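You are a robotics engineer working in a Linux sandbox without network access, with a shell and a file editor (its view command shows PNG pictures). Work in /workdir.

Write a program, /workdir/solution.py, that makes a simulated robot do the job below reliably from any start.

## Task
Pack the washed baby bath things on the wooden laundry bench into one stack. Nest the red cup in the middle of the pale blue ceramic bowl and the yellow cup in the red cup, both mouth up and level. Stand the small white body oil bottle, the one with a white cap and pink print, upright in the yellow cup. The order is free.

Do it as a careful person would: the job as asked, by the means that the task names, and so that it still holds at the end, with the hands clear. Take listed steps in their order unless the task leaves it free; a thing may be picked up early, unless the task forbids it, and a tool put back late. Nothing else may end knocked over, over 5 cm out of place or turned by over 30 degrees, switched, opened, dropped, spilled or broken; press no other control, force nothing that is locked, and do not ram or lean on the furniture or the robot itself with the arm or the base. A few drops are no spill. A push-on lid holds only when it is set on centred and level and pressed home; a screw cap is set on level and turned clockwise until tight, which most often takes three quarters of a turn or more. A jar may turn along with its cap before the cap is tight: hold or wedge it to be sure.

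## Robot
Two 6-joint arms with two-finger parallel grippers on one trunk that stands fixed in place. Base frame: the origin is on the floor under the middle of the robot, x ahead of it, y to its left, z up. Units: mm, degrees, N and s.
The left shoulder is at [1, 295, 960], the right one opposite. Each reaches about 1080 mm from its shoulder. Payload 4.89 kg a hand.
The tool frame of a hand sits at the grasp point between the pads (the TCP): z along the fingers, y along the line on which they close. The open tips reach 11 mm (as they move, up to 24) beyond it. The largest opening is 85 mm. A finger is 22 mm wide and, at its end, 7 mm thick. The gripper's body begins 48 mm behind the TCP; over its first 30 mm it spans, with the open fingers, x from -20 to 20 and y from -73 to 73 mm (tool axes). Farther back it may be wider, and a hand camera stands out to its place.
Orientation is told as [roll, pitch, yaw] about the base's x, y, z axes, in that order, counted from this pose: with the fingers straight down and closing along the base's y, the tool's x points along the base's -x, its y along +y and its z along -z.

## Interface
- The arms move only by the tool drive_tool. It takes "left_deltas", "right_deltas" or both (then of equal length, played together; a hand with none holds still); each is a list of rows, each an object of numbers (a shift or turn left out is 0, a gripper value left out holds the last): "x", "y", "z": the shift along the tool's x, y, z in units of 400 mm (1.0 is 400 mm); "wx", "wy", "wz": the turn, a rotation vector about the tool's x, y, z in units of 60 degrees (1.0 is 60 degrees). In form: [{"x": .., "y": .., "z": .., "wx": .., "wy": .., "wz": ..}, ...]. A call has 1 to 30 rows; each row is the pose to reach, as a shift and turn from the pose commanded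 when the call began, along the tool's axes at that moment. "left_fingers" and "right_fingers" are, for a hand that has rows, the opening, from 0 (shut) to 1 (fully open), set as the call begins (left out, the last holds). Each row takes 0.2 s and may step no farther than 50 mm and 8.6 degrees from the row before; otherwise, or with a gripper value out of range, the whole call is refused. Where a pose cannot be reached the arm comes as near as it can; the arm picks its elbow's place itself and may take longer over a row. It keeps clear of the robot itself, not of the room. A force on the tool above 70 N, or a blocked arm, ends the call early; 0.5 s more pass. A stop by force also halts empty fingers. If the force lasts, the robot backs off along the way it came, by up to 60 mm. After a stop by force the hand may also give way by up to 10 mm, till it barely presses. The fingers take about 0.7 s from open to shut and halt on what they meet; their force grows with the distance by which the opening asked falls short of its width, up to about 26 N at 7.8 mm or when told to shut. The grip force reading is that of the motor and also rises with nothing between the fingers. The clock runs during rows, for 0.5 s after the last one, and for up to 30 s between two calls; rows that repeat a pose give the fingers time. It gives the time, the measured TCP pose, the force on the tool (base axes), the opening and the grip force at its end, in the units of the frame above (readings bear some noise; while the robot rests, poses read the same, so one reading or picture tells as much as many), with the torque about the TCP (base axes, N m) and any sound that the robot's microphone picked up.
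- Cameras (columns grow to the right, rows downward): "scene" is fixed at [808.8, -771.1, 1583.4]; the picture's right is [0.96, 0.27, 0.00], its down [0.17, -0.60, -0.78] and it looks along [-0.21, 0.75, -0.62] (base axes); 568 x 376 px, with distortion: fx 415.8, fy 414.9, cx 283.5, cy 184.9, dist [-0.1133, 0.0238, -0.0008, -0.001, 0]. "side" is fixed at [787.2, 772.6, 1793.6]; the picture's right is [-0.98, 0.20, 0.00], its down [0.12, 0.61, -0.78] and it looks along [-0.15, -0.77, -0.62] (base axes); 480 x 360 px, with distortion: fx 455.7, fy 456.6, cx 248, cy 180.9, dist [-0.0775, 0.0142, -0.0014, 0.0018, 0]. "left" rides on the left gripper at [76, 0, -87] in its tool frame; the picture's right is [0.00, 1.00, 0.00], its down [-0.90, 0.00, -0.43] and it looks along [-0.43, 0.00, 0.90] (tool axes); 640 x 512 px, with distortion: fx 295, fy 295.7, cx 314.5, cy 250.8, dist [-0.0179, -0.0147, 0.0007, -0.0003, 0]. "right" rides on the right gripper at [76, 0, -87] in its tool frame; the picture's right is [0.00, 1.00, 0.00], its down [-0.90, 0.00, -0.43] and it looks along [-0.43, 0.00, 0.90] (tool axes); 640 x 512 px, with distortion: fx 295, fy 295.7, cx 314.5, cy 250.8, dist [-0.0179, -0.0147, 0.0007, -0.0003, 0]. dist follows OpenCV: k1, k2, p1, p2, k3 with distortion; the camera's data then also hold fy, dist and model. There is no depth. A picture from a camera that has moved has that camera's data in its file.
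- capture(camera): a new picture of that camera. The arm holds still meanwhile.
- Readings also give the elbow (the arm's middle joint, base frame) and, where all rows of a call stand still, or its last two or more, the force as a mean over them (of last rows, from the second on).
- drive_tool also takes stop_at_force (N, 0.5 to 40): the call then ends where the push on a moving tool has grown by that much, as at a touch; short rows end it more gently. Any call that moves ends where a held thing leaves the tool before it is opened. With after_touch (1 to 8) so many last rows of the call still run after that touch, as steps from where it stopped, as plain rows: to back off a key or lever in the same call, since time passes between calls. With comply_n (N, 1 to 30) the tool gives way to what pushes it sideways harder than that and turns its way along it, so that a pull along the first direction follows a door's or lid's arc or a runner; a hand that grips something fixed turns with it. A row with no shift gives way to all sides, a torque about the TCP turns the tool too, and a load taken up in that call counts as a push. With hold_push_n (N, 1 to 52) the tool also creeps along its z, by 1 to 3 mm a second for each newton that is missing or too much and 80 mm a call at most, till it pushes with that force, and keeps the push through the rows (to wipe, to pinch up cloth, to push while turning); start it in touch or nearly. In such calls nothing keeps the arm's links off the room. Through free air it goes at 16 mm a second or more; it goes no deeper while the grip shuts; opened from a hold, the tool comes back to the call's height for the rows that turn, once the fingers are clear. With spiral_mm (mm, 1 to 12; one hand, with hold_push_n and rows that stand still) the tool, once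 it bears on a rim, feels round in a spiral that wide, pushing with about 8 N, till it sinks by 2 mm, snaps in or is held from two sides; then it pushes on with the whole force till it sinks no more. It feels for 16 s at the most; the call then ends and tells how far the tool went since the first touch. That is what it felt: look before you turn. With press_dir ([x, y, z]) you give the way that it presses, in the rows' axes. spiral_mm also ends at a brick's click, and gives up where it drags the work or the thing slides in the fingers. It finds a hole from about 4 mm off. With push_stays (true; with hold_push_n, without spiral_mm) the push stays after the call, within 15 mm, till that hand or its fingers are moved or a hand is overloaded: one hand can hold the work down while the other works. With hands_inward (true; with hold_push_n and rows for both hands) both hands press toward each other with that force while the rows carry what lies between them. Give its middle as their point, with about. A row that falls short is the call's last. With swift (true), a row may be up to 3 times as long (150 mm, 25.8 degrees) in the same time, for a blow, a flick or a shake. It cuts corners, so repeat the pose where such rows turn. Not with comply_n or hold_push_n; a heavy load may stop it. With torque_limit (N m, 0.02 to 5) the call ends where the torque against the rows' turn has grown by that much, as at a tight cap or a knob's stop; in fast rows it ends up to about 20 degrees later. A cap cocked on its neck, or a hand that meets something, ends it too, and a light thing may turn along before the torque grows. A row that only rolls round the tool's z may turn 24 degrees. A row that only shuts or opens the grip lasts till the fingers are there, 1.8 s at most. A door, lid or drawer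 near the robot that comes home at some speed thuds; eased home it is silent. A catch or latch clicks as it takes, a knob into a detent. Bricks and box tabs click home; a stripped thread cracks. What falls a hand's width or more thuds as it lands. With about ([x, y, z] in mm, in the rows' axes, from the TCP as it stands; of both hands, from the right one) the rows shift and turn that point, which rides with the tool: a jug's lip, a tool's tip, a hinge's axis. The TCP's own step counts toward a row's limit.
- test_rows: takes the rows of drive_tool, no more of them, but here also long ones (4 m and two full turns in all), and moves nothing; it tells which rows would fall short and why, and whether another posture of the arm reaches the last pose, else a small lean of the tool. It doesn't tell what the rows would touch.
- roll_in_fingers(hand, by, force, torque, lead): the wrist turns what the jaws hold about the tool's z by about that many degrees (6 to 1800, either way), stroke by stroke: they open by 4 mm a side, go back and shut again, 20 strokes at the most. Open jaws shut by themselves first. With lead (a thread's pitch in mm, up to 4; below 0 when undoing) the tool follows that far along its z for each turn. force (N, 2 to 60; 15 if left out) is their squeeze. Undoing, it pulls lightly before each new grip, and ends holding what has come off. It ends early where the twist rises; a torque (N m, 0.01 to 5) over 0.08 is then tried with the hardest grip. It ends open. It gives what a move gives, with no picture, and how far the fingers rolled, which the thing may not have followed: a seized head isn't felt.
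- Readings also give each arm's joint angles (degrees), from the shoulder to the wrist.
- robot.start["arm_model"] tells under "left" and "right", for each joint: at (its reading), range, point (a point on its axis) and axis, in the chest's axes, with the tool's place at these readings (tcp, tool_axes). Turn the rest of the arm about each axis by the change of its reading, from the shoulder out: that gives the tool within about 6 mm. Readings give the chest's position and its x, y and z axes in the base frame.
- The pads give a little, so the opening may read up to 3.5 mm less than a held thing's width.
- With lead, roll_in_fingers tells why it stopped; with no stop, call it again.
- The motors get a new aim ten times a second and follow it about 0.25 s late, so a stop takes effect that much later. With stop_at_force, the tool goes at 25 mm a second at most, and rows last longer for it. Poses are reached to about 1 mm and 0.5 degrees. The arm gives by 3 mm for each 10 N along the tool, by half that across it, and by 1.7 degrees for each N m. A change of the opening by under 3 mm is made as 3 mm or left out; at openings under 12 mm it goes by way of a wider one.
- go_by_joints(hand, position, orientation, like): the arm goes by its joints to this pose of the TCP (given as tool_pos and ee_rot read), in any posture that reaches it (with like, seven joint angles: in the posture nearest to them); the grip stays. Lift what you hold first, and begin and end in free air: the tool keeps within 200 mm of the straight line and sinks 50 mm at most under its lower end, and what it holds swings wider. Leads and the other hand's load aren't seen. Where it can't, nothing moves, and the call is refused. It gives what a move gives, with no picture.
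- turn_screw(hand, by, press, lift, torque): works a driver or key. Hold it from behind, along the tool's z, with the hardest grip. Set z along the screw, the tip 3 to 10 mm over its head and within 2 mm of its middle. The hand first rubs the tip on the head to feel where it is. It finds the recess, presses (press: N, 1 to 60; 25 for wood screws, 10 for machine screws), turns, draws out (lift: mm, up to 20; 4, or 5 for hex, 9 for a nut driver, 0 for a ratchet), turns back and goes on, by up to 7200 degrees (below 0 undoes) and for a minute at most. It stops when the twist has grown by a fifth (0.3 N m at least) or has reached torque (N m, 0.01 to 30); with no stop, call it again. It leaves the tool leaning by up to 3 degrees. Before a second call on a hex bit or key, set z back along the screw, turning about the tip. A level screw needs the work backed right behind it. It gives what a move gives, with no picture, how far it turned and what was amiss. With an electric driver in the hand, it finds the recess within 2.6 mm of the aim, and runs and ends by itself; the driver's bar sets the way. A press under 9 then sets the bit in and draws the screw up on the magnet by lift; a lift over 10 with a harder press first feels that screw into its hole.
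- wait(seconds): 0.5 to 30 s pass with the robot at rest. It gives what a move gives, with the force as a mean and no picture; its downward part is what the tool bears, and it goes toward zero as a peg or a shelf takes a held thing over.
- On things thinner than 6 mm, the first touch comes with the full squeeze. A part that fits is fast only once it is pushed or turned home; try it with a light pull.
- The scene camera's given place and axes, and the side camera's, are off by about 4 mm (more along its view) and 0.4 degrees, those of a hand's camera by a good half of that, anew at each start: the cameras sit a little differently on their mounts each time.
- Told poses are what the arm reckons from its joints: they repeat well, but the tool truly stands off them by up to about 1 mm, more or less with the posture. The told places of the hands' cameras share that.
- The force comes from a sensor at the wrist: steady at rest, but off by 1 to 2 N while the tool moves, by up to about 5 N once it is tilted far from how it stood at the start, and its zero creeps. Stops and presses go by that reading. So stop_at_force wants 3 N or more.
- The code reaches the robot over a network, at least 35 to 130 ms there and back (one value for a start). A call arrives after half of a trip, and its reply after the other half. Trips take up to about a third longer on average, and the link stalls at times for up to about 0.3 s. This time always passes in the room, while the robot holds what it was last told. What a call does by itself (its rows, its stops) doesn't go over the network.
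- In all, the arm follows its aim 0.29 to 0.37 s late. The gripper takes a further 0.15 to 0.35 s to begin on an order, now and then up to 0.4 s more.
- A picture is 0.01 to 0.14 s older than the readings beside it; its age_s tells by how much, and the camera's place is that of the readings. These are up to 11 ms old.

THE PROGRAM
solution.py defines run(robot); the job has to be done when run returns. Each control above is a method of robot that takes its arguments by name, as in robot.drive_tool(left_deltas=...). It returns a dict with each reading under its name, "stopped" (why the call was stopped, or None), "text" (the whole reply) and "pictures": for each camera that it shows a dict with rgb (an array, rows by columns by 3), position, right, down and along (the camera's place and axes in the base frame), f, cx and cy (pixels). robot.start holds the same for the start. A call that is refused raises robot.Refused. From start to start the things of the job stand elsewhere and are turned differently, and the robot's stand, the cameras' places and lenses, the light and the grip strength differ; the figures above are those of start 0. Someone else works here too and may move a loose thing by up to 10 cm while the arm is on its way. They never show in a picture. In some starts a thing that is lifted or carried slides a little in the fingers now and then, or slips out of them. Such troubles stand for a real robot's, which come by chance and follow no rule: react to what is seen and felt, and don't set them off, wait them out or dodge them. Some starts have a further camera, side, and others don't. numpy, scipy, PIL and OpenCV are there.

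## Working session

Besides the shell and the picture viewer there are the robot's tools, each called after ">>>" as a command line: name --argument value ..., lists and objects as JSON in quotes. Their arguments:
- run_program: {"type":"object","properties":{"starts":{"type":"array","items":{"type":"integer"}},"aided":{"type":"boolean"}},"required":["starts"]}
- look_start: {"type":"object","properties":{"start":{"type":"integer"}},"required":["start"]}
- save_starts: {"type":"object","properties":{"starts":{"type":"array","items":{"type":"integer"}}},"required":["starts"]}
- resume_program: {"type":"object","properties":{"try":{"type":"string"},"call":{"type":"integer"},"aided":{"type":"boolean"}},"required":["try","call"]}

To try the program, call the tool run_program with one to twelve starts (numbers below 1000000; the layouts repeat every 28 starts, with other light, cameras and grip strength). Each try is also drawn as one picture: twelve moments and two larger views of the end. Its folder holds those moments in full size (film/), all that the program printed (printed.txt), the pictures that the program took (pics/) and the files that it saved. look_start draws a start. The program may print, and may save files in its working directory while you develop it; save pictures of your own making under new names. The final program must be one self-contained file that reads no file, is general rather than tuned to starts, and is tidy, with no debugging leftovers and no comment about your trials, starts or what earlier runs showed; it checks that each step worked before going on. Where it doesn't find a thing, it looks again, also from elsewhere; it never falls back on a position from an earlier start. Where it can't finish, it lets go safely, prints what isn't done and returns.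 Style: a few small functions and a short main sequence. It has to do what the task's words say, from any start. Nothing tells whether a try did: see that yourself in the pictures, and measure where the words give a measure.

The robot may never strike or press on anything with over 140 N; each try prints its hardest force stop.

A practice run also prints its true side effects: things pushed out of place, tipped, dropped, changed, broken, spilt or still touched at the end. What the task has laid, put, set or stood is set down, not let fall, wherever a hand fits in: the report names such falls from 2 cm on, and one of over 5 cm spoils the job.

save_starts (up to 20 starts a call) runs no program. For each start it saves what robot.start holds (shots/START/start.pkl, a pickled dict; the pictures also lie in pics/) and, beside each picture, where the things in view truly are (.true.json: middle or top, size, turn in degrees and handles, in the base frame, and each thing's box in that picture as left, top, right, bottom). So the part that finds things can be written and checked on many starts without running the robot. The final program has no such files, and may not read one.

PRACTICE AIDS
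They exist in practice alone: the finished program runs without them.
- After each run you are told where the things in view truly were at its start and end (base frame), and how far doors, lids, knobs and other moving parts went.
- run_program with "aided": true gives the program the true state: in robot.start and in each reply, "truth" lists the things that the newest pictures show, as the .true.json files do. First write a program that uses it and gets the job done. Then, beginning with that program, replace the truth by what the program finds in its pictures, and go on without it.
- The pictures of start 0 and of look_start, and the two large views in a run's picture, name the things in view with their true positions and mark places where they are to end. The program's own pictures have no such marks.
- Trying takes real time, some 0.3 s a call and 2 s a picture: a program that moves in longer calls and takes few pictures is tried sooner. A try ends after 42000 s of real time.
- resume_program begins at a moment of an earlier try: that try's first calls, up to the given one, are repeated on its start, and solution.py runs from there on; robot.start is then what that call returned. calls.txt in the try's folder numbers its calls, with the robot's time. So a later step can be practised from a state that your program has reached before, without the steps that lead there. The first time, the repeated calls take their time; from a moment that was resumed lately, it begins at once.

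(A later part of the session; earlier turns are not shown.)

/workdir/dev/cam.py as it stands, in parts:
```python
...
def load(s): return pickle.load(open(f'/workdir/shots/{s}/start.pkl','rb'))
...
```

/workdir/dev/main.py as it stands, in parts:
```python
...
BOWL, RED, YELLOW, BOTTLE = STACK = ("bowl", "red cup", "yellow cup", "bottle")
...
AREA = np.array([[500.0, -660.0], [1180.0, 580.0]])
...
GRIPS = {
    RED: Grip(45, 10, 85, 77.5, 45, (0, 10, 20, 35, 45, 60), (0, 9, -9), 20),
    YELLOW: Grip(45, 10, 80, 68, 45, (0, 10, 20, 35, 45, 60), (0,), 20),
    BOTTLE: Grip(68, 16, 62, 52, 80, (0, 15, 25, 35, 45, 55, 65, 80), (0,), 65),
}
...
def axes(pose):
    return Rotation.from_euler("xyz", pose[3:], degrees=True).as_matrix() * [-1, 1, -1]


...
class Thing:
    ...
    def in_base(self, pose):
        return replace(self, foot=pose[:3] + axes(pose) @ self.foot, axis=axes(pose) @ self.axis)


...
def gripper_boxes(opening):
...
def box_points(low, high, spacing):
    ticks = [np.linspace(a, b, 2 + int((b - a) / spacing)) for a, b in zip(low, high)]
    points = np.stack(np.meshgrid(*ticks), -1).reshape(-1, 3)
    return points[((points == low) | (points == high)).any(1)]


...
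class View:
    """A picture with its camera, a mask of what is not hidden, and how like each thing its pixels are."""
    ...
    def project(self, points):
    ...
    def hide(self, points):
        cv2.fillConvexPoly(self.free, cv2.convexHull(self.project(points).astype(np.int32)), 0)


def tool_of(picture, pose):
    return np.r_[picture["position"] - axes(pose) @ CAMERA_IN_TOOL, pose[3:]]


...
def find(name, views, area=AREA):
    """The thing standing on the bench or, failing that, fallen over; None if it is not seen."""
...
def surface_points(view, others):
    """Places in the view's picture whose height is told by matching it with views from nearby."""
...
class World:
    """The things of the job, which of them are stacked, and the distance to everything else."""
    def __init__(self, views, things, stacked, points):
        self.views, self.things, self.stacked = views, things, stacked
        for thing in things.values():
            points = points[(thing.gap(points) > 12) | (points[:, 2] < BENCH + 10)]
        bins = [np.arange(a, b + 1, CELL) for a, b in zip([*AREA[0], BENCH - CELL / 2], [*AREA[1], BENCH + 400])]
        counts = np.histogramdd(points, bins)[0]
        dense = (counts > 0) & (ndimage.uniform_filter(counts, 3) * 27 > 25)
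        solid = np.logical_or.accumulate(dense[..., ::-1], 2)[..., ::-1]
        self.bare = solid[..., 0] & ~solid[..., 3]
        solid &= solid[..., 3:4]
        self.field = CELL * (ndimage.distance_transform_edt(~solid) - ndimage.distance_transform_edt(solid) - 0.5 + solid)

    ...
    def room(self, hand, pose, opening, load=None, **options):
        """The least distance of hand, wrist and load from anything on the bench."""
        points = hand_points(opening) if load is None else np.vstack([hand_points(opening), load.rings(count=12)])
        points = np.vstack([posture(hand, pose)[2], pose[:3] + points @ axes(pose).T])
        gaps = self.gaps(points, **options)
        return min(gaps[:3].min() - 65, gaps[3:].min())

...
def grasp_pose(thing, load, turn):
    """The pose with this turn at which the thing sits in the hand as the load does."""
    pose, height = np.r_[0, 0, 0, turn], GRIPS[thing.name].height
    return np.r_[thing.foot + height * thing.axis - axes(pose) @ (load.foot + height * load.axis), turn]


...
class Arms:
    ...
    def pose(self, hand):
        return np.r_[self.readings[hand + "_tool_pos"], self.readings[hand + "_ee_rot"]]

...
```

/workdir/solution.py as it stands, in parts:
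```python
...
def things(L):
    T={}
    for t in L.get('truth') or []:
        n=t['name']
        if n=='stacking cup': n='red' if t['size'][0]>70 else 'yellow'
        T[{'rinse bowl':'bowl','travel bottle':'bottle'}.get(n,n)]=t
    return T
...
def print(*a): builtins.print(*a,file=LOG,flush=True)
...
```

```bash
            foot = seat(world, name)
        pose = upright_pose(arms.load, foot, yaw)
        if np.abs(pose - aim).max() < 4 and set_down(arms, pose):
            return
    raise Setback(f"the {name} would not go into its place")


def let_go(arms, world):
    """Stand whatever is still held on the bench, and take both hands away."""
    if arms.load is not None:
        spots = world.free_spots(arms.load.in_base(arms.pose(arms.hand)))
        place(arms, world, min(spots, key=lambda spot: setting_yaw(world, arms.hand, arms.load, spot)[0]))
    for hand in SIDE:
        if arms.pose(hand)[2] < BENCH + 110 and arms.readings[hand + "_finger_force"] > 3:
            arms.fingers(hand, min(arms.opening(hand) + 12, 85))
        arms.park(hand)


def stack_next(arms, world, failed):
    name = STACK[len(world.stacked)]
    if name not in world.things:
        raise Setback(f"the {name} is not to be seen")
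    plan = plan_transfer(world, world.things[name], failed)
    arms.park("left" if plan.hand == "right" else "right")
    failed.append((plan.hand, plan.turn))
    pick(arms, world, world.things[name], plan)
    failed.pop()
    place(arms, world, plan.spot)
    if plan.spot is not None:
        raise Setback(f"the {name} has been stood on the bench for a better grip")
    world.stacked.append(name)
    watch_stack(world, arms.look(plan.hand))


def run(robot):
    arms, world, failed = Arms(robot), None, []
    for attempt in range(8):
        try:
            let_go(arms, world)
            world = survey(arms, attempt)
            if len(world.stacked) == len(STACK):
                print("The stack is complete.")
                return
            while len(world.stacked) < len(STACK):
                stack_next(arms, world, failed)
        except (Setback, robot.Refused) as trouble:
            print(f"Looking again: {trouble}.")
    let_go(arms, world)
    print("Not done:", [name for name in STACK if name not in world.stacked])
E
cat > t7.py <<'E'
import os; os.environ['M']='main'
from data import *; import main as S, time, cv2, pickle
CAL=pickle.load(open('cal.pkl','rb')); N={'red':'red cup','yellow':'yellow cup','bowl':'bowl','bottle':'bottle'}
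def mk(d):
    c=d['cam']; L=d['state']; p=np.r_[L[c+'_tool_pos'],L[c+'_ee_rot']]
    v=S.View(d['pic'],CAL.get((d['name'].split('/')[0],c),np.zeros(3))); t=S.tool_of(d['pic'],p)
    for b in S.gripper_boxes(L[c+'_opening']): v.hide(t[:3]+S.box_points(*b,15)@S.axes(t).T)
    return v
ims=[]
for s in (29,31,33,34,37,38,43,45):
    D=list(snaps(f'runs/006_start{s}/snap0[0-5]*')); V=[mk(d) for d in D]; vs=[V[i] for i in(0,2,3,5)]
    t=time.time(); things={n:S.find(n,vs) for n in S.STACK}; t1=time.time()
    P=np.vstack([S.surface_points(V[k+1],[V[k],V[k+2]]) for k in(0,3)]); t2=time.time(); W=S.World(vs,things,['bowl'],P); t3=time.time()
    print(s,'times',np.round(np.diff([t,t1,t2,t3]),1),{n:(np.round(x.foot[:2]).tolist(),round(float(x.score),2)) for n,x in things.items()})
    H=(W.field<0).sum(2)*5; im=cv2.applyColorMap(np.clip(H*1.1,0,255).astype(np.uint8),cv2.COLORMAP_TURBO); im[H==0]=0; im[W.bare]=90; im=cv2.resize(im,None,fx=3,fy=3,interpolation=0)
    px=lambda p: tuple((((p[:2]-S.AREA[0])/5*3)[::-1]).astype(int).tolist())
    for x in things.values(): cv2.circle(im,px(x.foot),int(x.radius*.6),(255,255,255),1)
    for sp in W.free_spots(things['red cup']): cv2.circle(im,px(sp),3,(255,0,255),-1)
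    for n in S.STACK[1:]:
        t=time.time(); p=S.plan_transfer(W,things[n],[]); g=S.grasp_pose(things[n],p.load,p.turn)
        print('   ',n,p.hand,'cost',round(p.cost,1),'turn',np.round(p.turn),'room',round(W.room(p.hand,g,S.GRIPS[n].approach,ignore=[n]),1),'stretch',round(S.posture(p.hand,S.raised(g,S.GRIPS[n].lift))[0]),'spot',p.spot,'set',S.setting_yaw(W,p.hand,p.load,p.spot),round(time.time()-t,1))
        y=S.axes(g)[:,1]; cv2.line(im,px(g[:3]-66*y),px(g[:3]+66*y),(0,0,255),2)
        W.things[n]=S.Thing(n,S.seat(W,n),S.UP); W.stacked.append(n)
    ims.append(im[:,60:700])
ims.append(ims[0]*0); cv2.imwrite('m1.png',np.vstack([np.hstack(ims[i:i+3]) for i in(0,3,6)]))
E
python t7.py
```

```text
[ 3.5830e+02  7.8200e+01  1.1729e+03 -1.0000e-01 -1.0000e-01 -1.0000e-01
  3.5400e+02 -4.0530e+02  1.1732e+03 -2.0000e-01 -2.0000e-01 -2.0000e-01
  8.5000e+01 -2.0000e-01 -1.0000e-01  9.5970e+02] [ 5.4870e+02  6.0540e+02  1.2802e+03  1.0000e-01  2.0000e-01  1.0000e-01
  5.7220e+02 -9.7400e+01  1.2795e+03  1.0000e-01  1.0000e-01  1.0000e-01
  8.5300e+01  3.0000e-01  2.0000e-01  9.6020e+02]
29 times [1.3 4.7 0.5] {'bowl': ([667.0, 24.0], 0.76), 'red cup': ([803.0, -56.0], 0.7), 'yellow cup': ([639.0, -307.0], 0.74), 'bottle': ([603.0, -116.0], 0.62)}
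    red cup left cost 5.0 turn [  0. -20. -90.] room 18.7 stretch 772 spot None set (np.float64(0.01760504347083565), -15) 1.5
    yellow cup right cost 0.0 turn [0. 0. 0.] room 32.8 stretch 551 spot None set (np.float64(0.004626492438768023), 30) 0.7
    bottle right cost 2.6 turn [ 0.  0. 20.] room 49.3 stretch 609 spot None set (np.float64(2.5588559187239217), 30) 1.2
31 times [1.2 3.4 0.4] {'bowl': ([705.0, 68.0], 0.79), 'red cup': ([861.0, 110.0], 0.75), 'yellow cup': ([661.0, -330.0], 0.75), 'bottle': ([1021.0, 65.0], 0.74)}
    red cup left cost 18.6 turn [  9.   0. -80.] room 8.1 stretch 761 spot None set (np.float64(0.01070671580082402), -15) 0.9
    yellow cup right cost 0.4 turn [  0. -10.   0.] room 31.8 stretch 520 spot None set (np.float64(0.12722171349698697), 30) 0.6
    bottle left cost 22.1 turn [ -0. -45. -10.] room 11.6 stretch 794 spot None set (np.float64(8.12877261037915), -15) 0.3
33 times [2.6 3.6 0.4] {'bowl': ([749.0, 53.0], 0.64), 'red cup': ([912.0, 110.0], 0.74), 'yellow cup': ([735.0, -191.0], 0.62), 'bottle': ([986.0, 63.0], 0.56)}
    red cup left cost 16.6 turn [ -0. -20.  40.] room 9.3 stretch 797 spot None set (np.float64(0.5547452681919233), -60) 0.7
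    yellow cup right cost 1.7 turn [  0. -10.  20.] room 17.5 stretch 615 spot None set (np.float64(1.3867561341313435), 30) 0.6
    bottle left cost 29.3 turn [  0. -35. -30.] room 7.5 stretch 794 spot None set (np.float64(8.681636936274778), -60) 0.4
34 times [2.3 3.6 0.4] {'bowl': ([816.0, -66.0], 0.72), 'red cup': ([810.0, 59.0], 0.72), 'yellow cup': ([641.0, -58.0], 0.59), 'bottle': ([1001.0, -19.0], 0.63)}
    red cup left cost 7.1 turn [  0. -20.  60.] room 18.0 stretch 764 spot None set (np.float64(2.023375902753859), -30) 1.1
    yellow cup left cost 3.0 turn [ -0. -20. -30.] room 40.7 stretch 606 spot None set (np.float64(2.0258865315583425), -30) 0.8
    bottle right cost 22.9 turn [  0. -45.  50.] room 17.7 stretch 805 spot None set (np.float64(8.126521531798552), 15) 0.3
37 times [1.2 4.3 0.5] {'bowl': ([747.0, -58.0], 0.58), 'red cup': ([891.0, 58.0], 0.77), 'yellow cup': ([731.0, -196.0], 0.61), 'bottle': ([1001.0, 10.0], 0.7)}
    red cup left cost 8.2 turn [ -9. -20.  50.] room 18.0 stretch 777 spot None set (np.float64(0.2065236902631829), -45) 0.8
    yellow cup right cost 0.6 turn [  0. -10.  20.] room 19.9 stretch 610 spot None set (np.float64(0.3259544120315441), -15) 0.7
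    bottle left cost 19.1 turn [  0. -45. -20.] room 15.4 stretch 793 spot None set (np.float64(9.540256242750488), -90) 0.4
38 times [2.7 4.3 0.4] {'bowl': ([774.0, 106.0], 0.73), 'red cup': ([911.0, 160.0], 0.75), 'yellow cup': ([744.0, -50.0], 0.58), 'bottle': ([913.0, 81.0], 0.64)}
    red cup left cost 10.0 turn [-9.  0. 80.] room 14.8 stretch 786 spot None set (np.float64(0.19588815867547443), 15) 0.8
    yellow cup left cost 0.5 turn [  0. -10. -30.] room 30.5 stretch 724 spot None set (np.float64(0.0004138903081883932), -15) 0.8
    bottle left cost 10.8 turn [  0. -25. -20.] room 20.2 stretch 761 spot None set (np.float64(7.182691390863344), 0) 0.5
43 times [1.2 4.2 0.4] {'bowl': ([701.0, 58.0], 0.75), 'red cup': ([861.0, 110.0], 0.76), 'yellow cup': ([702.0, -136.0], 0.65), 'bottle': ([1006.0, -147.0], 0.76)}
    red cup left cost 5.1 turn [  0. -10. -70.] room 14.6 stretch 768 spot None set (np.float64(0.00485536191408196), -15) 1.1
    yellow cup right cost 0.6 turn [ -0. -10.  10.] room 42.3 stretch 606 spot None set (np.float64(0.3364460022072092), 0) 0.8
    bottle right cost 14.7 turn [  0. -35.  20.] room 34.4 stretch 785 spot None set (np.float64(8.343977557274942), 0) 0.4
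45 times [1.3 4.2 0.4] {'bowl': ([693.0, 101.0], 0.79), 'red cup': ([863.0, 159.0], 0.76), 'yellow cup': ([681.0, -60.0], 0.64), 'bottle': ([1001.0, 108.0], 0.75)}
    red cup left cost 8.0 turn [ 0.  0. 50.] room 12.8 stretch 785 spot None set (np.float64(0.3738000243773118), -30) 1.0
    yellow cup left cost 0.3 turn [  0. -10. -30.] room 28.5 stretch 683 spot None set (np.float64(0.061334003778982384), -30) 0.8
    bottle left cost 14.8 turn [  0. -35. -10.] room 18.7 stretch 793 spot None set (np.float64(8.131406701521552), -15) 0.4
```

View /workdir/dev/m1.png

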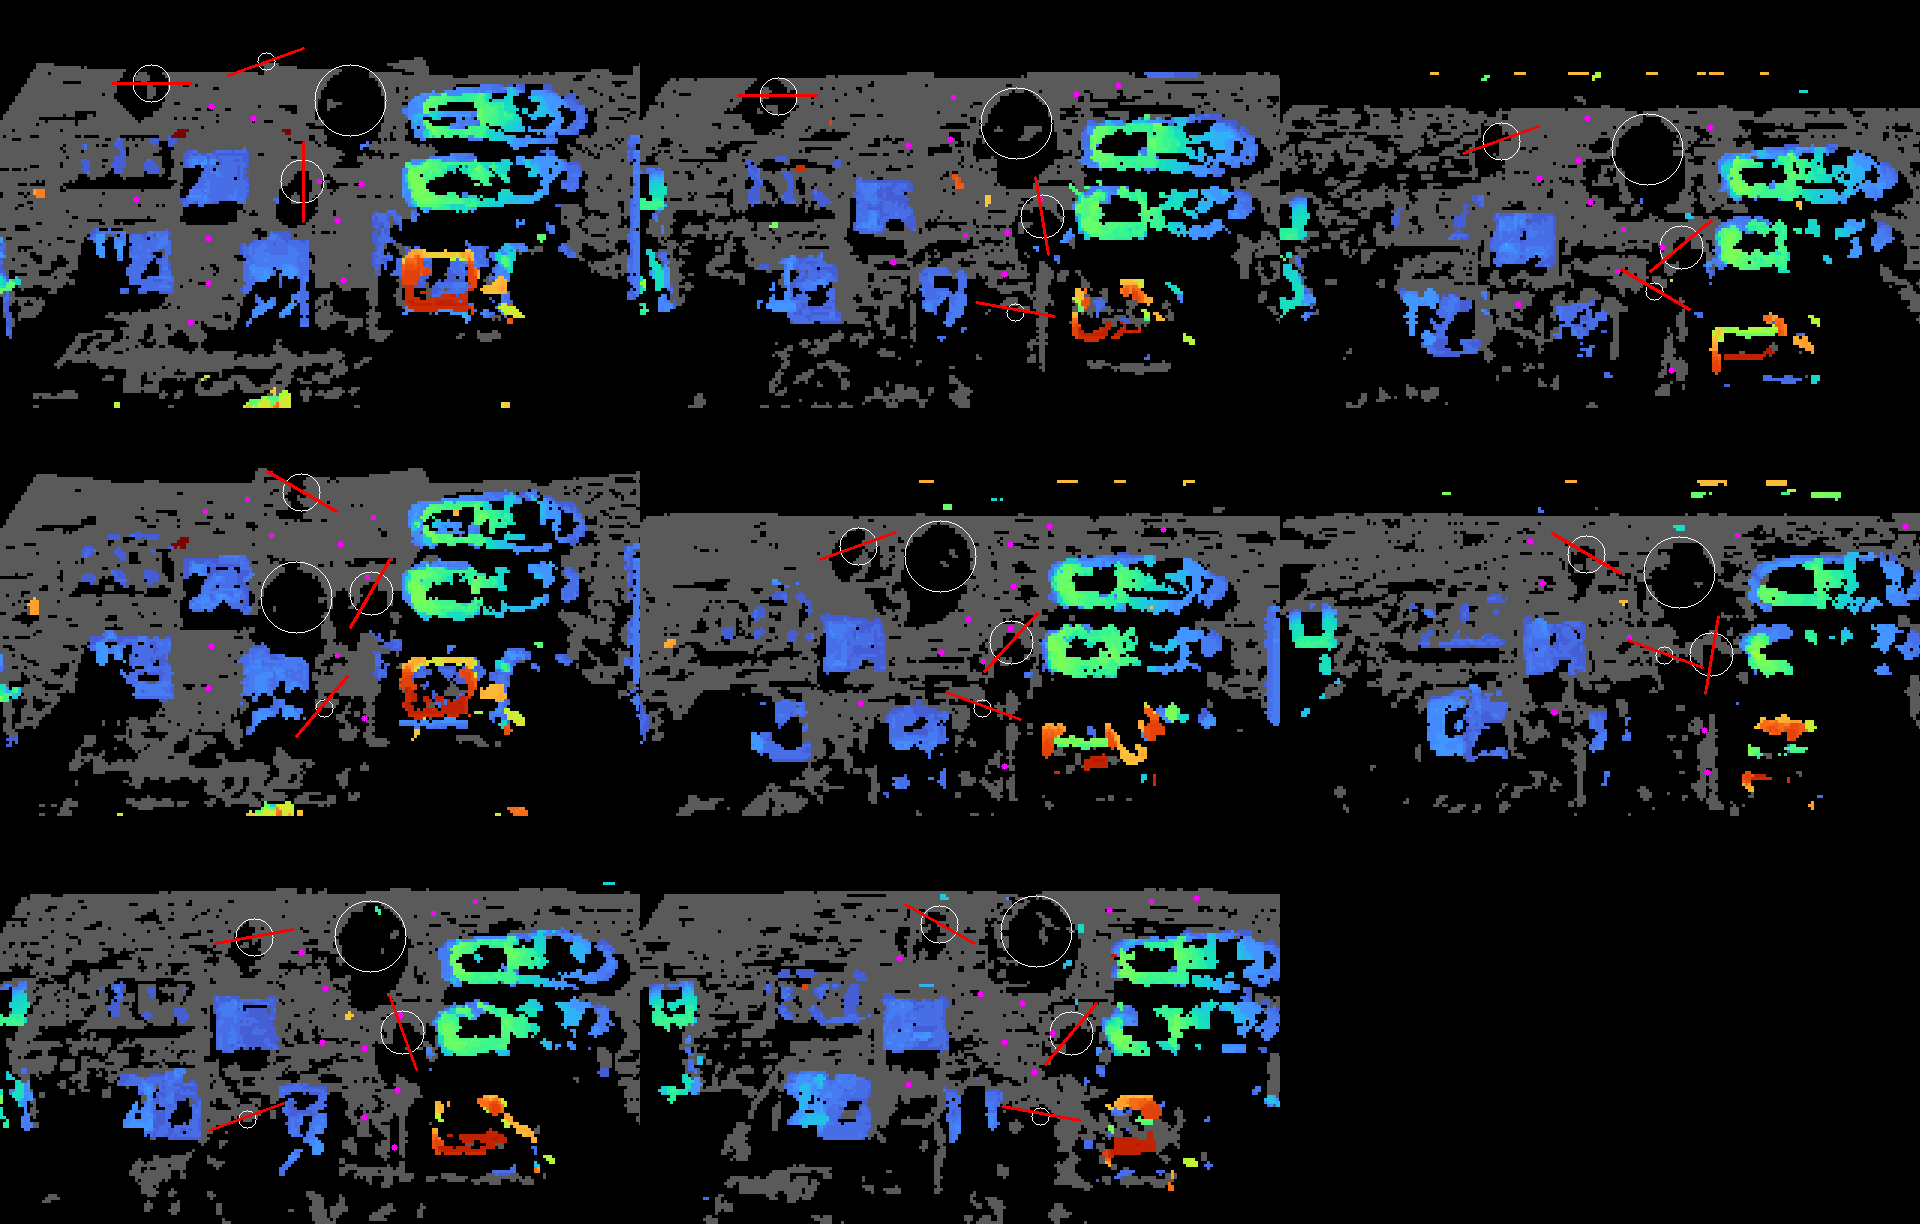

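```bash
cd /workdir/dev; python - <<'E'
s=open('main.py').read()
s=s.replace('''        solid &= solid[..., 3:4]
''','''        islands = ndimage.label(solid[..., 3], np.ones((3, 3)))[0]
        solid &= (solid[..., 3] & (np.bincount(islands.ravel())[islands] > 9))[..., None]
''')
open('main.py','w').write(s)
E
cat > harness.py <<'E'


# ======== dev harness
import pickle, time, traceback
_log = open('log.txt', 'w'); _T = {}; _prev = {}
def _p(*a): print(*a, file=_log, flush=True)
def _r(x, n=1): return np.round(np.asarray(x, float), n).tolist()
def _truth(L):
    for t in L.get('truth') or []:
        n = t['name']
        if n == 'stacking cup': n = RED if max(t['size']) > 70 else YELLOW
        n = {'rinse bowl': BOWL, 'travel bottle': BOTTLE}.get(n, n)
        if n in STACK or n == 'travel bottle cap': _T[n] = t
    for n in STACK:
        if n in _T:
            v = _T[n]['centre'] + [_T[n]['tilt']]
            if n in _prev and np.abs(np.subtract(v, _prev[n])).max() > 1: _p('          *', n, v)
            _prev[n] = v
def _d(t):
    if t is None: return None
    e = _r((t.middle - _T[t.name]['centre']) - (2.5 * t.axis if t.name == BOTTLE else 0)) if t.name in _T else ''
    return f'{t.name}@{_r(t.middle, 0)} tilt {t.tilt:.0f} sc {t.score:.2f} err {e}'
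class _Proxy:
    def __init__(s, r): s.r = r; s.start = s.last = r.start; s.Refused = r.Refused; s.n = 0; s.k = 0; _truth(r.start)
    def __getattr__(s, name):
        def call(**a):
            s.n += 1
            if s.n > 700: raise RuntimeError('budget')
            L = getattr(s.r, name)(**a)
            if name == 'capture':
                _truth(L); c = a['camera']; pic = dict(L['pictures'][c]); pic['rgb'] = cv2.imencode('.png', pic['rgb'])[1]
                pickle.dump(dict(pic=pic, state={k: v for k, v in s.last.items() if k not in ('pictures', 'truth')}, truth=dict(_T)), open(f'snap{s.k:02d}_{c}.pkl', 'wb')); _p(f'   {s.n} snap{s.k:02d}', c); s.k += 1
            else:
                s.last = L; h = 'left' if 'left_deltas' in a else 'right'
                _p(f'   {s.n} t{L["t"]:.0f}', h, L[h + '_tool_pos'], L[h + '_ee_rot'], 'Fz', L[h + '_force'][2], 'open', L[h + '_opening'], L[h + '_finger_force'], (L['stopped'] or '')[:110], [L[k] for k in L if 'sound' in k] or '')
                _truth(L)
            return L
        return call
def _wrap(name, show):
    f = globals()[name]
    def g(*a, **k):
        try: o = f(*a, **k)
        except Setback as e: _p('!!', name, e); raise
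        _p(name, show(o, *a)); return o
    globals()[name] = g
_wrap('survey', lambda w, *a: (w.stacked, [_d(t) for t in w.things.values()]))
_wrap('plan_transfer', lambda p, w, t, *a: (t.name, p.hand, _r(p.cost), _r(p.turn, 0), p.spot, 'room', _r(w.room(p.hand, grasp_pose(t, p.load, p.turn), GRIPS[t.name].approach, ignore=[t.name]))))
_wrap('sight', lambda t, *a: _d(t))
_wrap('watch_load', lambda o, arms, *a: _d(arms.load.in_base(arms.pose(arms.hand))))
_wrap('watch_stack', lambda o, w, *a: [_d(w.things[n]) for n in w.stacked])
_wrap('set_down', lambda o, arms, pose: (o, _r(pose)))
_wrap('mount_error', lambda o, *a: _r(o))
_wrap('pick', lambda *a: '')
_wrap('place', lambda *a: '')
_run = run
def run(robot):
    t = time.time()
    try: _run(_Proxy(robot))
    except Exception: traceback.print_exc()
    _p('real', round(time.time() - t))
E
cat > build.sh <<'E'
cd /workdir/dev; cat main.py harness.py > ../solution.py
E
sh build.sh; rm -rf ../runs/00[34]*
```

```text
(no output)
```

>>> run_program --starts '[0,33]' --aided true

```text
start 0: the program ran to its end; ended at 0 s after 0 calls; force stops 0; side effects: none; picture: runs/007_start0/film.png
truly, at the start (base frame, mm): stacking cup middle [873.0, 0.0, 923.0], turned 177.0 degrees; rinse bowl middle [636.0, 8.0, 930.0], turned -23.0 degrees; stacking cup middle [665.0, -334.0, 923.0], turned 70.0 degrees; travel bottle middle [645.0, -152.0, 952.0], turned 17.0 degrees; yellow cup top [665.0, -334.0, 904.0], turned 70.0 degrees; travel bottle cap middle [645.0, -152.0, 999.0], turned 17.0 degrees; rechargeable battery middle [760.0, -360.0, 911.0], turned -90.0 degrees; alkaline battery middle [760.0, -305.0, 911.0], turned -90.0 degrees; rechargeable battery middle [760.0, -415.0, 911.0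], turned -90.0 degrees; battery tray middle [760.0, -360.0, 906.0], turned -90.0 degrees; leather shoe middle [694.0, 272.0, 949.0], turned 2.0 degrees; battery tester button middle [786.0, -182.0, 921.0], slid to -0.0 (shut 0.0, open 3.0); battery tester middle [802.0, -200.0, 915.0], turned -90.0 degrees
truly, at the end (base frame, mm): stacking cup middle [873.0, 0.0, 923.0], turned 177.0 degrees; rinse bowl middle [636.0, 8.0, 930.0], turned -23.0 degrees; stacking cup middle [665.0, -334.0, 923.0], turned 70.0 degrees; travel bottle middle [645.0, -152.0, 952.0], turned 17.0 degrees; yellow cup top [665.0, -334.0, 904.0], turned 70.0 degrees; travel bottle cap middle [645.0, -152.0, 999.0], turned 17.0 degrees; rechargeable battery middle [760.0, -360.0, 911.0], turned -90.0 degrees; alkaline battery middle [760.0, -305.0, 911.0], turned -90.0 degrees; rechargeable battery middle [760.0, -415.0, 911.0], turned -90.0 degrees; battery tray middle [760.0, -360.0, 906.0], turned -90.0 degrees; leather shoe middle [694.0, 272.0, 949.0], turned 2.0 degrees; battery tester button middle [786.0, -182.0, 921.0], slid to -0.0 (shut 0.0, open 3.0); battery tester middle [802.0, -200.0, 915.0], turned -90.0 degrees
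truly, parts that move: battery tester button slides from 0 (shut) to 3 (open) mm: -0 at the start, -0 to -0 on the way, -0 at the end
Traceback (most recent call last):
  File "solution.py", line 874, in run
    try: _run(_Proxy(robot))
              ~~~~~~^^^^^^^
  File "solution.py", line 840, in __init__
    def __init__(s, r): s.r = r; s.start = s.last = r.start; s.Refused = r.Refused; s.n = 0; s.k = 0; _truth(r.start)
                                                                                                      ~~~~~~^^^^^^^^^
  File "solution.py", line 832, in _truth
    v = _T[n]['centre'] + [_T[n]['tilt']]
        ~~~~~^^^^^^^^^^
KeyError: 'centre'

start 33: the program ran to its end; ended at 0 s after 0 calls; force stops 0; side effects: none; picture: runs/007_start33/film.png
truly, at the start (base frame, mm): stacking cup middle [913.0, 110.0, 923.0], turned 0.0 degrees; rinse bowl middle [751.0, 54.0, 930.0], turned -129.0 degrees; stacking cup middle [736.0, -191.0, 923.0], turned 149.0 degrees; travel bottle middle [988.0, 63.0, 952.0], turned -28.0 degrees; yellow cup top [736.0, -191.0, 904.0], turned 149.0 degrees
truly, at the end (base frame, mm): stacking cup middle [913.0, 110.0, 923.0], turned 0.0 degrees; rinse bowl middle [751.0, 54.0, 930.0], turned -129.0 degrees; stacking cup middle [736.0, -191.0, 923.0], turned 149.0 degrees; travel bottle middle [988.0, 63.0, 952.0], turned -28.0 degrees; yellow cup top [736.0, -191.0, 904.0], turned 149.0 degrees
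Traceback (most recent call last):
  File "solution.py", line 874, in run
    try: _run(_Proxy(robot))
              ~~~~~~^^^^^^^
  File "solution.py", line 840, in __init__
    def __init__(s, r): s.r = r; s.start = s.last = r.start; s.Refused = r.Refused; s.n = 0; s.k = 0; _truth(r.start)
                                                                                                      ~~~~~~^^^^^^^^^
  File "solution.py", line 832, in _truth
    v = _T[n]['centre'] + [_T[n]['tilt']]
        ~~~~~^^^^^^^^^^
KeyError: 'centre'
```

```bash
cd /workdir/dev; sed -i "s/        if n in STACK or n == 'travel bottle cap': _T\[n\] = t/        if 'centre' in t and (n in STACK or n == 'travel bottle cap'): _T[n] = t/" harness.py; sh build.sh; rm -rf ../runs/007*
```

```text
(no output)
```

>>> run_program --starts '[33]' --aided true

```text
start 33: the program ran to its end; ended at 184 s after 86 calls; force stops 0; side effects: none; picture: runs/008_start33/film.png
truly, at the start (base frame, mm): stacking cup middle [913.0, 110.0, 923.0], turned 0.0 degrees; rinse bowl middle [751.0, 54.0, 930.0], turned -129.0 degrees; stacking cup middle [736.0, -191.0, 923.0], turned 149.0 degrees; travel bottle middle [988.0, 63.0, 952.0], turned -28.0 degrees; yellow cup top [736.0, -191.0, 904.0], turned 149.0 degrees
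truly, at the end (base frame, mm): stacking cup middle [751.0, 55.0, 927.0], turned -32.0 degrees; rinse bowl middle [751.0, 54.0, 930.0], turned -129.0 degrees; stacking cup middle [751.0, 55.0, 931.0], turned -173.0 degrees; travel bottle middle [750.0, 55.0, 964.0], turned 14.0 degrees; yellow cup top [751.0, 55.0, 912.0], turned -173.0 degrees
truly, parts that move: battery tester button slides from 0 (shut) to 3 (open) mm: -0 at the start, -0 to -0 on the way, -0 at the end; polishing brush turns from 0 (shut) to 360 (open) degrees: -0 at the start, -0 to -0 on the way, -0 at the end; battery charger switch slides from 0 (shut) to 12 (open) mm: 0 at the start, 0 to 0 on the way, 0 at the end; detector test button slides from 0 (shut) to 3 (open) mm: -0 at the start, -0 to -0 on the way, -0 at the end; shoe polisher switch slides from 0 (shut) to 12 (open) mm: 0 at the start, 0 to 0 on the way, 0 at the end; charger left slot spring slides from 0 (shut) to 4 (open) mm: -0 at the start, -0 to -0 on the way, -0 at the end; charger right slot spring slides from 0 (shut) to 4 (open) mm: -0 at the start, -0 to -0 on the way, -0 at the end; tester slot spring slides from 0 (shut) to 4 (open) mm: -0 at the start, -0 to -0 on the way, -0 at the end
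Looking again: the left hand did not get where it was sent.
The stack is complete.
```

```bash
cd /workdir; cut -c1-330 runs/008_start33/log.txt | head -110
```

```text
   1 snap00 left
mount_error [1.2, -1.0, -1.0]
   2 snap01 right
mount_error [-0.4, -0.8, 0.8]
   3 t4 left [430.0, 479.6, 1199.6] [0.0, 0.0, 0.0] Fz 0.3 open 85.2 0.1  
   4 t8 right [430.3, -480.6, 1199.9] [0.1, 0.0, 0.0] Fz 0.5 open 85.2 0.0  
   5 t12 left [670.1, 145.7, 1260.7] [0.1, -15.1, 0.2] Fz -0.1 open 85.2 0.0  
   6 snap02 left
   7 t14 left [669.9, 69.3, 1259.8] [0.1, -15.1, -0.3] Fz -0.6 open 85.2 0.1  
   8 snap03 left
   9 t15 left [739.9, 70.5, 1260.2] [0.1, -15.0, 0.1] Fz -0.1 open 85.2 0.0  
   10 snap04 left
   11 t20 left [447.3, 457.0, 1202.2] [-0.4, -0.6, -0.2] Fz 0.3 open 85.2 0.1  
   12 t21 left [429.9, 480.0, 1199.8] [-0.1, -0.1, 0.3] Fz 0.5 open 85.2 0.0  
   13 t24 right [670.3, -275.3, 1259.7] [-0.3, -15.0, 0.1] Fz 0.5 open 85.2 0.1  
   14 snap05 right
   15 t26 right [669.9, -199.7, 1260.4] [0.2, -15.0, -0.1] Fz 0.0 open 85.2 0.0  
   16 snap06 right
   17 t27 right [740.0, -200.4, 1259.5] [0.3, -14.9, -0.1] Fz 0.0 open 85.2 0.1  
   18 snap07 right
   19 t32 right [430.1, -480.0, 1201.4] [-0.2, -0.3, 0.2] Fz 0.2 open 85.2 0.1  
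survey (['bowl'], ['bowl@[750.0, 53.0, 930.0] tilt 0 sc 0.66 err [-0.8, -1.1, 0.5]', 'red cup@[913.0, 110.0, 922.0] tilt 0 sc 0.74 err [-0.2, -0.1, -0.5]', 'yellow cup@[736.0, -192.0, 922.0] tilt 0 sc 0.62 err [0.2, -0.8, -0.5]', 'bottle@[988.0, 64.0, 955.0] tilt 0 sc 0.58 err [-0.1, 0.7, 0.5]'])
plan_transfer ('red cup', 'left', 65.7, [0.0, 20.0, 100.0], None, 'room', -2.6)
   20 t43 left [430.1, 479.9, 1199.7] [0.0, 0.0, 0.3] Fz 0.3 open 85.2 0.0  
   21 t48 left [860.7, 138.7, 1094.8] [0.0, 18.9, 94.9] Fz 0.8 open 85.2 0.0  
   22 t50 left [912.8, 112.4, 995.6] [-0.1, 20.0, 99.7] Fz 1.5 open 85.2 0.1  
   23 snap08 left
sight red cup@[913.0, 110.0, 922.0] tilt 0 sc 0.72 err [-0.0, -0.1, -0.5]
   24 t53 left [912.2, 111.3, 950.1] [-0.1, 20.0, 100.2] Fz 1.2 open 85.2 0.0  
   25 snap09 left
sight red cup@[913.0, 110.0, 922.0] tilt 0 sc 0.74 err [-0.2, -0.4, -0.5]
   26 t56 left [912.0, 111.5, 950.5] [-0.1, 20.0, 100.2] Fz 3.9 open 72.5 40.0  
   27 t57 left [913.3, 111.5, 994.3] [0.2, 20.1, 99.9] Fz 0.2 open 72.5 39.9  
          * red cup [913.0, 110.0, 966.0, 0]
pick 
   28 t62 left [750.5, 53.7, 1039.7] [0.0, 19.8, 75.2] Fz 1.2 open 71.5 36.7  
          * red cup [750.0, 53.0, 1012.0, 0]
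   29 snap10 left
watch_load red cup@[750.0, 52.0, 1012.0] tilt 0 sc 0.00 err [0.1, -0.9, 0.3]
watch_stack ['bowl@[751.0, 53.0, 930.0] tilt 0 sc 0.67 err [-0.1, -1.1, 0.5]']
   30 t68 left [751.6, 54.6, 954.9] [0.0, 19.8, 75.2] Fz 2.1 open 70.5 31.6 stopped in row 20 (left hand): the force on the tool changed by as much as was asked; the commanded pose now l 
          * red cup [751.0, 55.0, 928.0, 2]
   31 t70 left [751.6, 54.6, 954.9] [0.0, 19.8, 75.2] Fz 1.1 open 78.0 0.1  
          * red cup [751.0, 55.0, 927.0, 0]
   32 t72 left [751.7, 55.0, 1038.9] [0.0, 20.4, 74.8] Fz -0.2 open 78.0 0.0  
set_down (True, [751.4, 54.6, 953.9, 0.0, 20.0, 75.0])
place 
   33 snap11 left
watch_stack ['bowl@[751.0, 53.0, 930.0] tilt 0 sc 0.63 err [0.1, -0.8, 0.5]', 'red cup@[751.0, 54.0, 926.0] tilt 0 sc 0.79 err [0.5, -0.6, -0.5]']
plan_transfer ('yellow cup', 'right', 2.5, [-0.0, -10.0, 10.0], None, 'room', 42.3)
   34 t77 left [501.3, 385.4, 1191.6] [0.0, 4.4, 16.5] Fz 0.4 open 78.0 0.1  
   35 t79 left [429.6, 479.8, 1200.5] [0.2, -0.1, 0.2] Fz 0.2 open 78.0 0.1  
   36 t81 left [429.7, 479.8, 1200.5] [0.2, -0.1, 0.2] Fz 0.3 open 85.2 0.0  
   37 t83 right [430.2, -479.8, 1201.5] [-0.2, -0.1, 0.2] Fz 0.0 open 80.5 0.0  
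   38 t88 right [734.3, -191.7, 997.7] [0.0, -9.9, 9.9] Fz 0.1 open 80.5 0.1  
   39 snap12 right
sight yellow cup@[735.0, -191.0, 922.0] tilt 0 sc 0.58 err [-1.4, -0.0, -0.5]
   40 t91 right [733.7, -191.7, 953.2] [0.0, -9.8, 10.0] Fz 0.6 open 80.5 0.1  
   41 snap13 right
sight yellow cup@[735.0, -191.0, 922.0] tilt 0 sc 0.55 err [-1.0, 0.0, -0.5]
   42 t93 right [733.7, -191.7, 953.5] [0.0, -9.9, 10.0] Fz 0.6 open 62.0 39.9  
   43 t95 right [732.2, -190.8, 997.6] [0.0, -9.9, 10.0] Fz -0.7 open 62.0 40.0  
          * yellow cup [735.0, -190.0, 967.0, 0]
pick 
   44 t98 right [750.2, 53.3, 1043.3] [-0.1, -10.1, 45.2] Fz -0.1 open 62.0 40.4  
          * yellow cup [752.0, 55.0, 1013.0, 0]
   45 snap14 right
watch_load yellow cup@[751.0, 54.0, 1013.0] tilt 0 sc 0.00 err [-0.7, -0.7, -0.3]
watch_stack ['bowl@[750.0, 53.0, 930.0] tilt 0 sc 0.63 err [-0.7, -0.7, 0.5]', 'red cup@[751.0, 55.0, 926.0] tilt 0 sc 0.73 err [-0.2, -0.4, -0.5]']
   46 t103 right [750.3, 53.0, 968.6] [0.0, -10.1, 45.2] Fz 1.7 open 62.0 40.3 stopped in row 17 (right hand): the force on the tool changed by as much as was asked; the commanded pose now  
          * yellow cup [752.0, 55.0, 938.0, 0]
   47 t106 right [750.3, 53.0, 968.6] [0.0, -10.1, 45.2] Fz 0.5 open 68.5 0.1  
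          * yellow cup [751.0, 55.0, 931.0, 0]
   48 t107 right [749.2, 53.8, 1045.8] [-0.1, -10.2, 44.7] Fz -0.1 open 68.5 0.0  
set_down (True, [749.8, 53.6, 961.1, 0.0, -10.0, 45.0])
place 
   49 snap15 right
watch_stack ['bowl@[750.0, 53.0, 930.0] tilt 0 sc 0.60 err [-0.8, -0.5, 0.5]', 'red cup@[751.0, 55.0, 926.0] tilt 0 sc 0.60 err [-0.0, 0.4, -0.5]', 'yellow cup@[750.0, 54.0, 930.0] tilt 0 sc 0.72 err [-0.9, -0.5, -0.5]']
plan_transfer ('bottle', 'right', 40.4, [-0.0, -55.0, 50.0], None, 'room', 6.1)
   50 t110 right [749.3, 53.7, 1045.7] [-0.1, -10.2, 44.7] Fz -0.2 open 62.5 0.0  
   51 t115 right [984.1, 59.5, 1051.8] [-0.1, -54.6, 50.3] Fz 0.2 open 62.5 0.1  
   52 snap16 right
sight bottle@[987.0, 63.0, 955.0] tilt 0 sc 0.56 err [-0.7, 0.3, 0.5]
   53 t119 right [982.8, 58.6, 972.9] [-0.1, -55.2, 49.9] Fz 0.1 open 62.5 0.1  
   54 snap17 right
sight bottle@[988.0, 64.0, 955.0] tilt 0 sc 0.56 err [-0.4, 0.8, 0.5]
   55 t122 right [982.8, 58.5, 973.1] [-0.1, -55.2, 49.9] Fz -0.2 open 28.5 38.2  
          * bottle [986.0, 64.0, 953.0, 0]
   56 t124 right [984.0, 58.9, 1051.9] [-0.1, -55.2, 49.9] Fz -0.8 open 28.5 38.3  
          * bottle [988.0, 65.0, 1031.0, 0]
pick 
   57 t128 right [750.2, 47.3, 1063.3] [0.6, -54.8, 89.6] Fz -0.6 open 28.5 37.7  
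          * bottle [749.0, 54.0, 1042.0, 1]
   58 snap18 right
watch_load bottle@[750.0, 54.0, 1046.0] tilt 0 sc 0.00 err [1.1, -0.4, 1.3]
watch_stack ['bowl@[751.0, 53.0, 930.0] tilt 0 sc 0.55 err [-0.2, -0.8, 0.5]', 'red cup@[751.0, 55.0, 926.0] tilt 0 sc 0.33 err [0.3, -0.2, -0.5]', 'yellow cup@[751.0, 54.0, 930.0] tilt 0 sc 0.68 err [0.3, -1.0, -0.5]']
   59 t134 right [751.0, 47.9, 985.3] [-0.2, -55.4, 90.3] Fz 0.6 open 28.5 37.5 stopped in row 20 (right hand): the force on the tool changed by as much as was asked; the commanded pose now  
          * bottle [750.0, 55.0, 964.0, 0]
   60 t137 right [750.9, 47.9, 985.3] [-0.2, -55.4, 90.2] Fz 0.1 open 52.0 0.0  
   61 t138 right [751.2, 48.0, 1069.4] [-0.4, -54.9, 90.3] Fz -0.6 open 52.0 0.1  
set_down (True, [751.3, 47.7, 984.5, 0.0, -55.0, 90.0])
place 
   62 snap19 right
watch_stack ['bowl@[751.0, 53.0, 930.0] tilt 0 sc 0.51 err [-0.2, -0.8, 0.5]', 'red cup@[751.0, 55.0, 926.0] tilt 0 sc 0.35 err [0.5, -0.1, -0.5]', 'yellow cup@[751.0, 54.0, 930.0] tilt 0 sc 0.54 err [0.1, -1.3, -0.5]', 'bottle@[750.0, 53.0, 967.0] tilt 0 sc 0.56 err [-0.1, -2.3, 0.5]']
   63 t144 right [538.8, -304.7, 1188.0] [-0.1, -18.1, 30.2] Fz 0.0 open 52.0 0.1  
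   64 t146 right [429.5, -480.0, 1200.2] [-0.3, 0.1, 0.0] Fz 0.0 open 52.0 0.1  
   65 t148 right [429.4, -479.9, 1200.3] [-0.3, 0.1, 0.0] Fz 0.3 open 85.2 0.1  
   66 t153 left [719.8, 54.8, 1229.2] [0.1, -15.0, -0.1] Fz 0.3 open 85.2 0.2  
   67 snap20 left
   68 t154 left [720.3, -19.9, 1229.9] [0.1, -15.0, -0.1] Fz 0.2 open 85.2 0.2  
```

```bash
cd /workdir; tail -n +111 runs/008_start33/log.txt | cut -c1-330 | grep -v snap; cd dev; cat > rp.py <<'E'
import glob,pickle,numpy as np,cv2,re,ast,importlib,sys
import main as S
def snap(run,i):
    f=glob.glob(f'/workdir/runs/{run}/snap{i:02d}_*.pkl')[0]; d=pickle.load(open(f,'rb')); d['pic']['rgb']=cv2.imdecode(d['pic']['rgb'],1); d['cam']=f.split('_')[-1][:-4]; return d
def errors(run): return dict(zip(('left','right'),[np.array(ast.literal_eval(x)) for x in re.findall(r'mount_error (.*)',open(f'/workdir/runs/{run}/log.txt').read())]))
def view(run,i):
    d=snap(run,i); c=d['cam']; L=d['state']
    if c not in S.SIDE: return S.View(d['pic'])
    p=np.r_[L[c+'_tool_pos'],L[c+'_ee_rot']]; v=S.View(d['pic'],errors(run)[c]); t=S.tool_of(d['pic'],p)
    for b in S.gripper_boxes(L[c+'_opening']): v.hide(t[:3]+S.box_points(*b,15)@S.axes(t).T)
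    v.truth=d['truth']; v.pose=p; v.hand=c; return v
def surveys(run):
    out=[]; last=[]
    for l in open(f'/workdir/runs/{run}/log.txt'):
        m=re.search(r'snap(\d+)',l)
        if m: last.append(int(m[1]))
        if l.startswith(('survey','!! survey the bowl')): out.append(last[-6:])
    return out
def mapimg(W,z=3):
    H=(W.field<0).sum(2)*5; im=cv2.applyColorMap(np.clip(H*1.1,0,255).astype(np.uint8),cv2.COLORMAP_TURBO); im[H==0]=0; im[W.bare]=90; im=cv2.resize(im,None,fx=z,fy=z,interpolation=0)
    px=lambda p: tuple((((p[:2]-S.AREA[0])/5*z)[::-1]).astype(int).tolist())
    for x in W.things.values(): cv2.circle(im,px(x.middle),int(x.radius*z/5),(255,255,255),1)
    return im,px
def mont(ims,nc,name='m1.png'):
    H=max(i.shape[0] for i in ims);W=max(i.shape[1] for i in ims); ims=[np.pad(i,((0,H-i.shape[0]),(0,W-i.shape[1]),(0,0))) for i in ims]
    while len(ims)%nc: ims.append(ims[0]*0)
    cv2.imwrite('/workdir/dev/'+name,np.vstack([np.hstack(ims[i:i+nc]) for i in range(0,len(ims),nc)]))
def bgr(v): return v.rgb.astype(np.uint8)[...,::-1].copy()
if __name__=='__main__':
    mont([snap(sys.argv[1],int(i))['pic']['rgb'][...,::-1] for i in sys.argv[2].split(',')],3)
E
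cat > t8.py <<'E'
from rp import *
run=sys.argv[1]; ids=surveys(run)[int(sys.argv[2])]; V=[view(run,i) for i in ids]; vs=[V[i] for i in(0,2,3,5)]
things={n:t for n in S.STACK for t in [S.find(n,vs)] if t}; ims=[]; P=[]
for k in(0,3):
    p=S.surface_points(V[k+1],[V[k],V[k+2]]); P.append(p); im=bgr(V[k+1]); u=np.round(V[k+1].project(p)).astype(int).clip(0,[639,511])
    im[u[:,1],u[:,0]]=cv2.applyColorMap(np.clip((p[:,2]-900)*1.1,0,255).astype(np.uint8)[:,None],cv2.COLORMAP_TURBO)[:,0]; ims.append(im)
W=S.World(vs,things,['bowl'],np.vstack(P)); mont(ims+[mapimg(W,4)[0][:512,250:890]],3)
E
python t8.py 008_start33 0
```

```text
   70 t156 left [756.6, -19.2, 1229.6] [0.0, -15.2, 0.0] Fz 0.7 open 85.2 0.0  
!! survey the left hand did not get where it was sent
   71 t161 left [476.5, 405.3, 1203.6] [-0.2, -2.3, 0.2] Fz -0.1 open 85.2 0.0  
   72 t162 left [430.1, 479.8, 1199.9] [0.1, 0.1, 0.1] Fz 0.9 open 85.2 0.1  
   73 t165 left [639.8, 234.3, 1260.1] [-0.2, -15.0, -0.1] Fz 0.2 open 85.2 0.1  
   75 t167 left [639.3, 160.1, 1260.5] [0.2, -14.9, -0.2] Fz 0.1 open 85.2 0.1  
   77 t168 left [710.2, 160.9, 1259.8] [-0.1, -15.3, 0.0] Fz 0.1 open 85.2 0.1  
   79 t173 left [429.1, 478.8, 1200.9] [-0.1, 0.3, -0.1] Fz 0.9 open 85.2 0.1  
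   80 t176 right [640.0, -185.1, 1262.0] [0.0, -15.0, 0.0] Fz 0.1 open 85.2 0.1  
   82 t178 right [640.2, -110.4, 1260.3] [0.0, -15.0, 0.0] Fz 0.2 open 85.2 0.1  
   84 t180 right [710.2, -110.1, 1259.4] [0.0, -15.0, 0.0] Fz 0.3 open 85.2 0.1  
   86 t184 right [429.5, -478.9, 1198.6] [0.1, 0.0, 0.0] Fz 0.5 open 85.2 0.2  
survey (['bowl', 'red cup', 'yellow cup', 'bottle'], ['bowl@[750.0, 53.0, 930.0] tilt 0 sc 0.58 err [-1.1, -0.8, 0.5]', 'red cup@[749.0, 55.0, 926.0] tilt 0 sc 0.40 err [-2.2, 0.3, -0.5]', 'yellow cup@[750.0, 55.0, 930.0] tilt 0 sc 0.49 err [-0.6, -0.5, -0.5]', 'bottle@[749.0, 55.0, 967.0] tilt 0 sc 0.56 err [-0.6, 0.2, 0.5]'])
real 279
```

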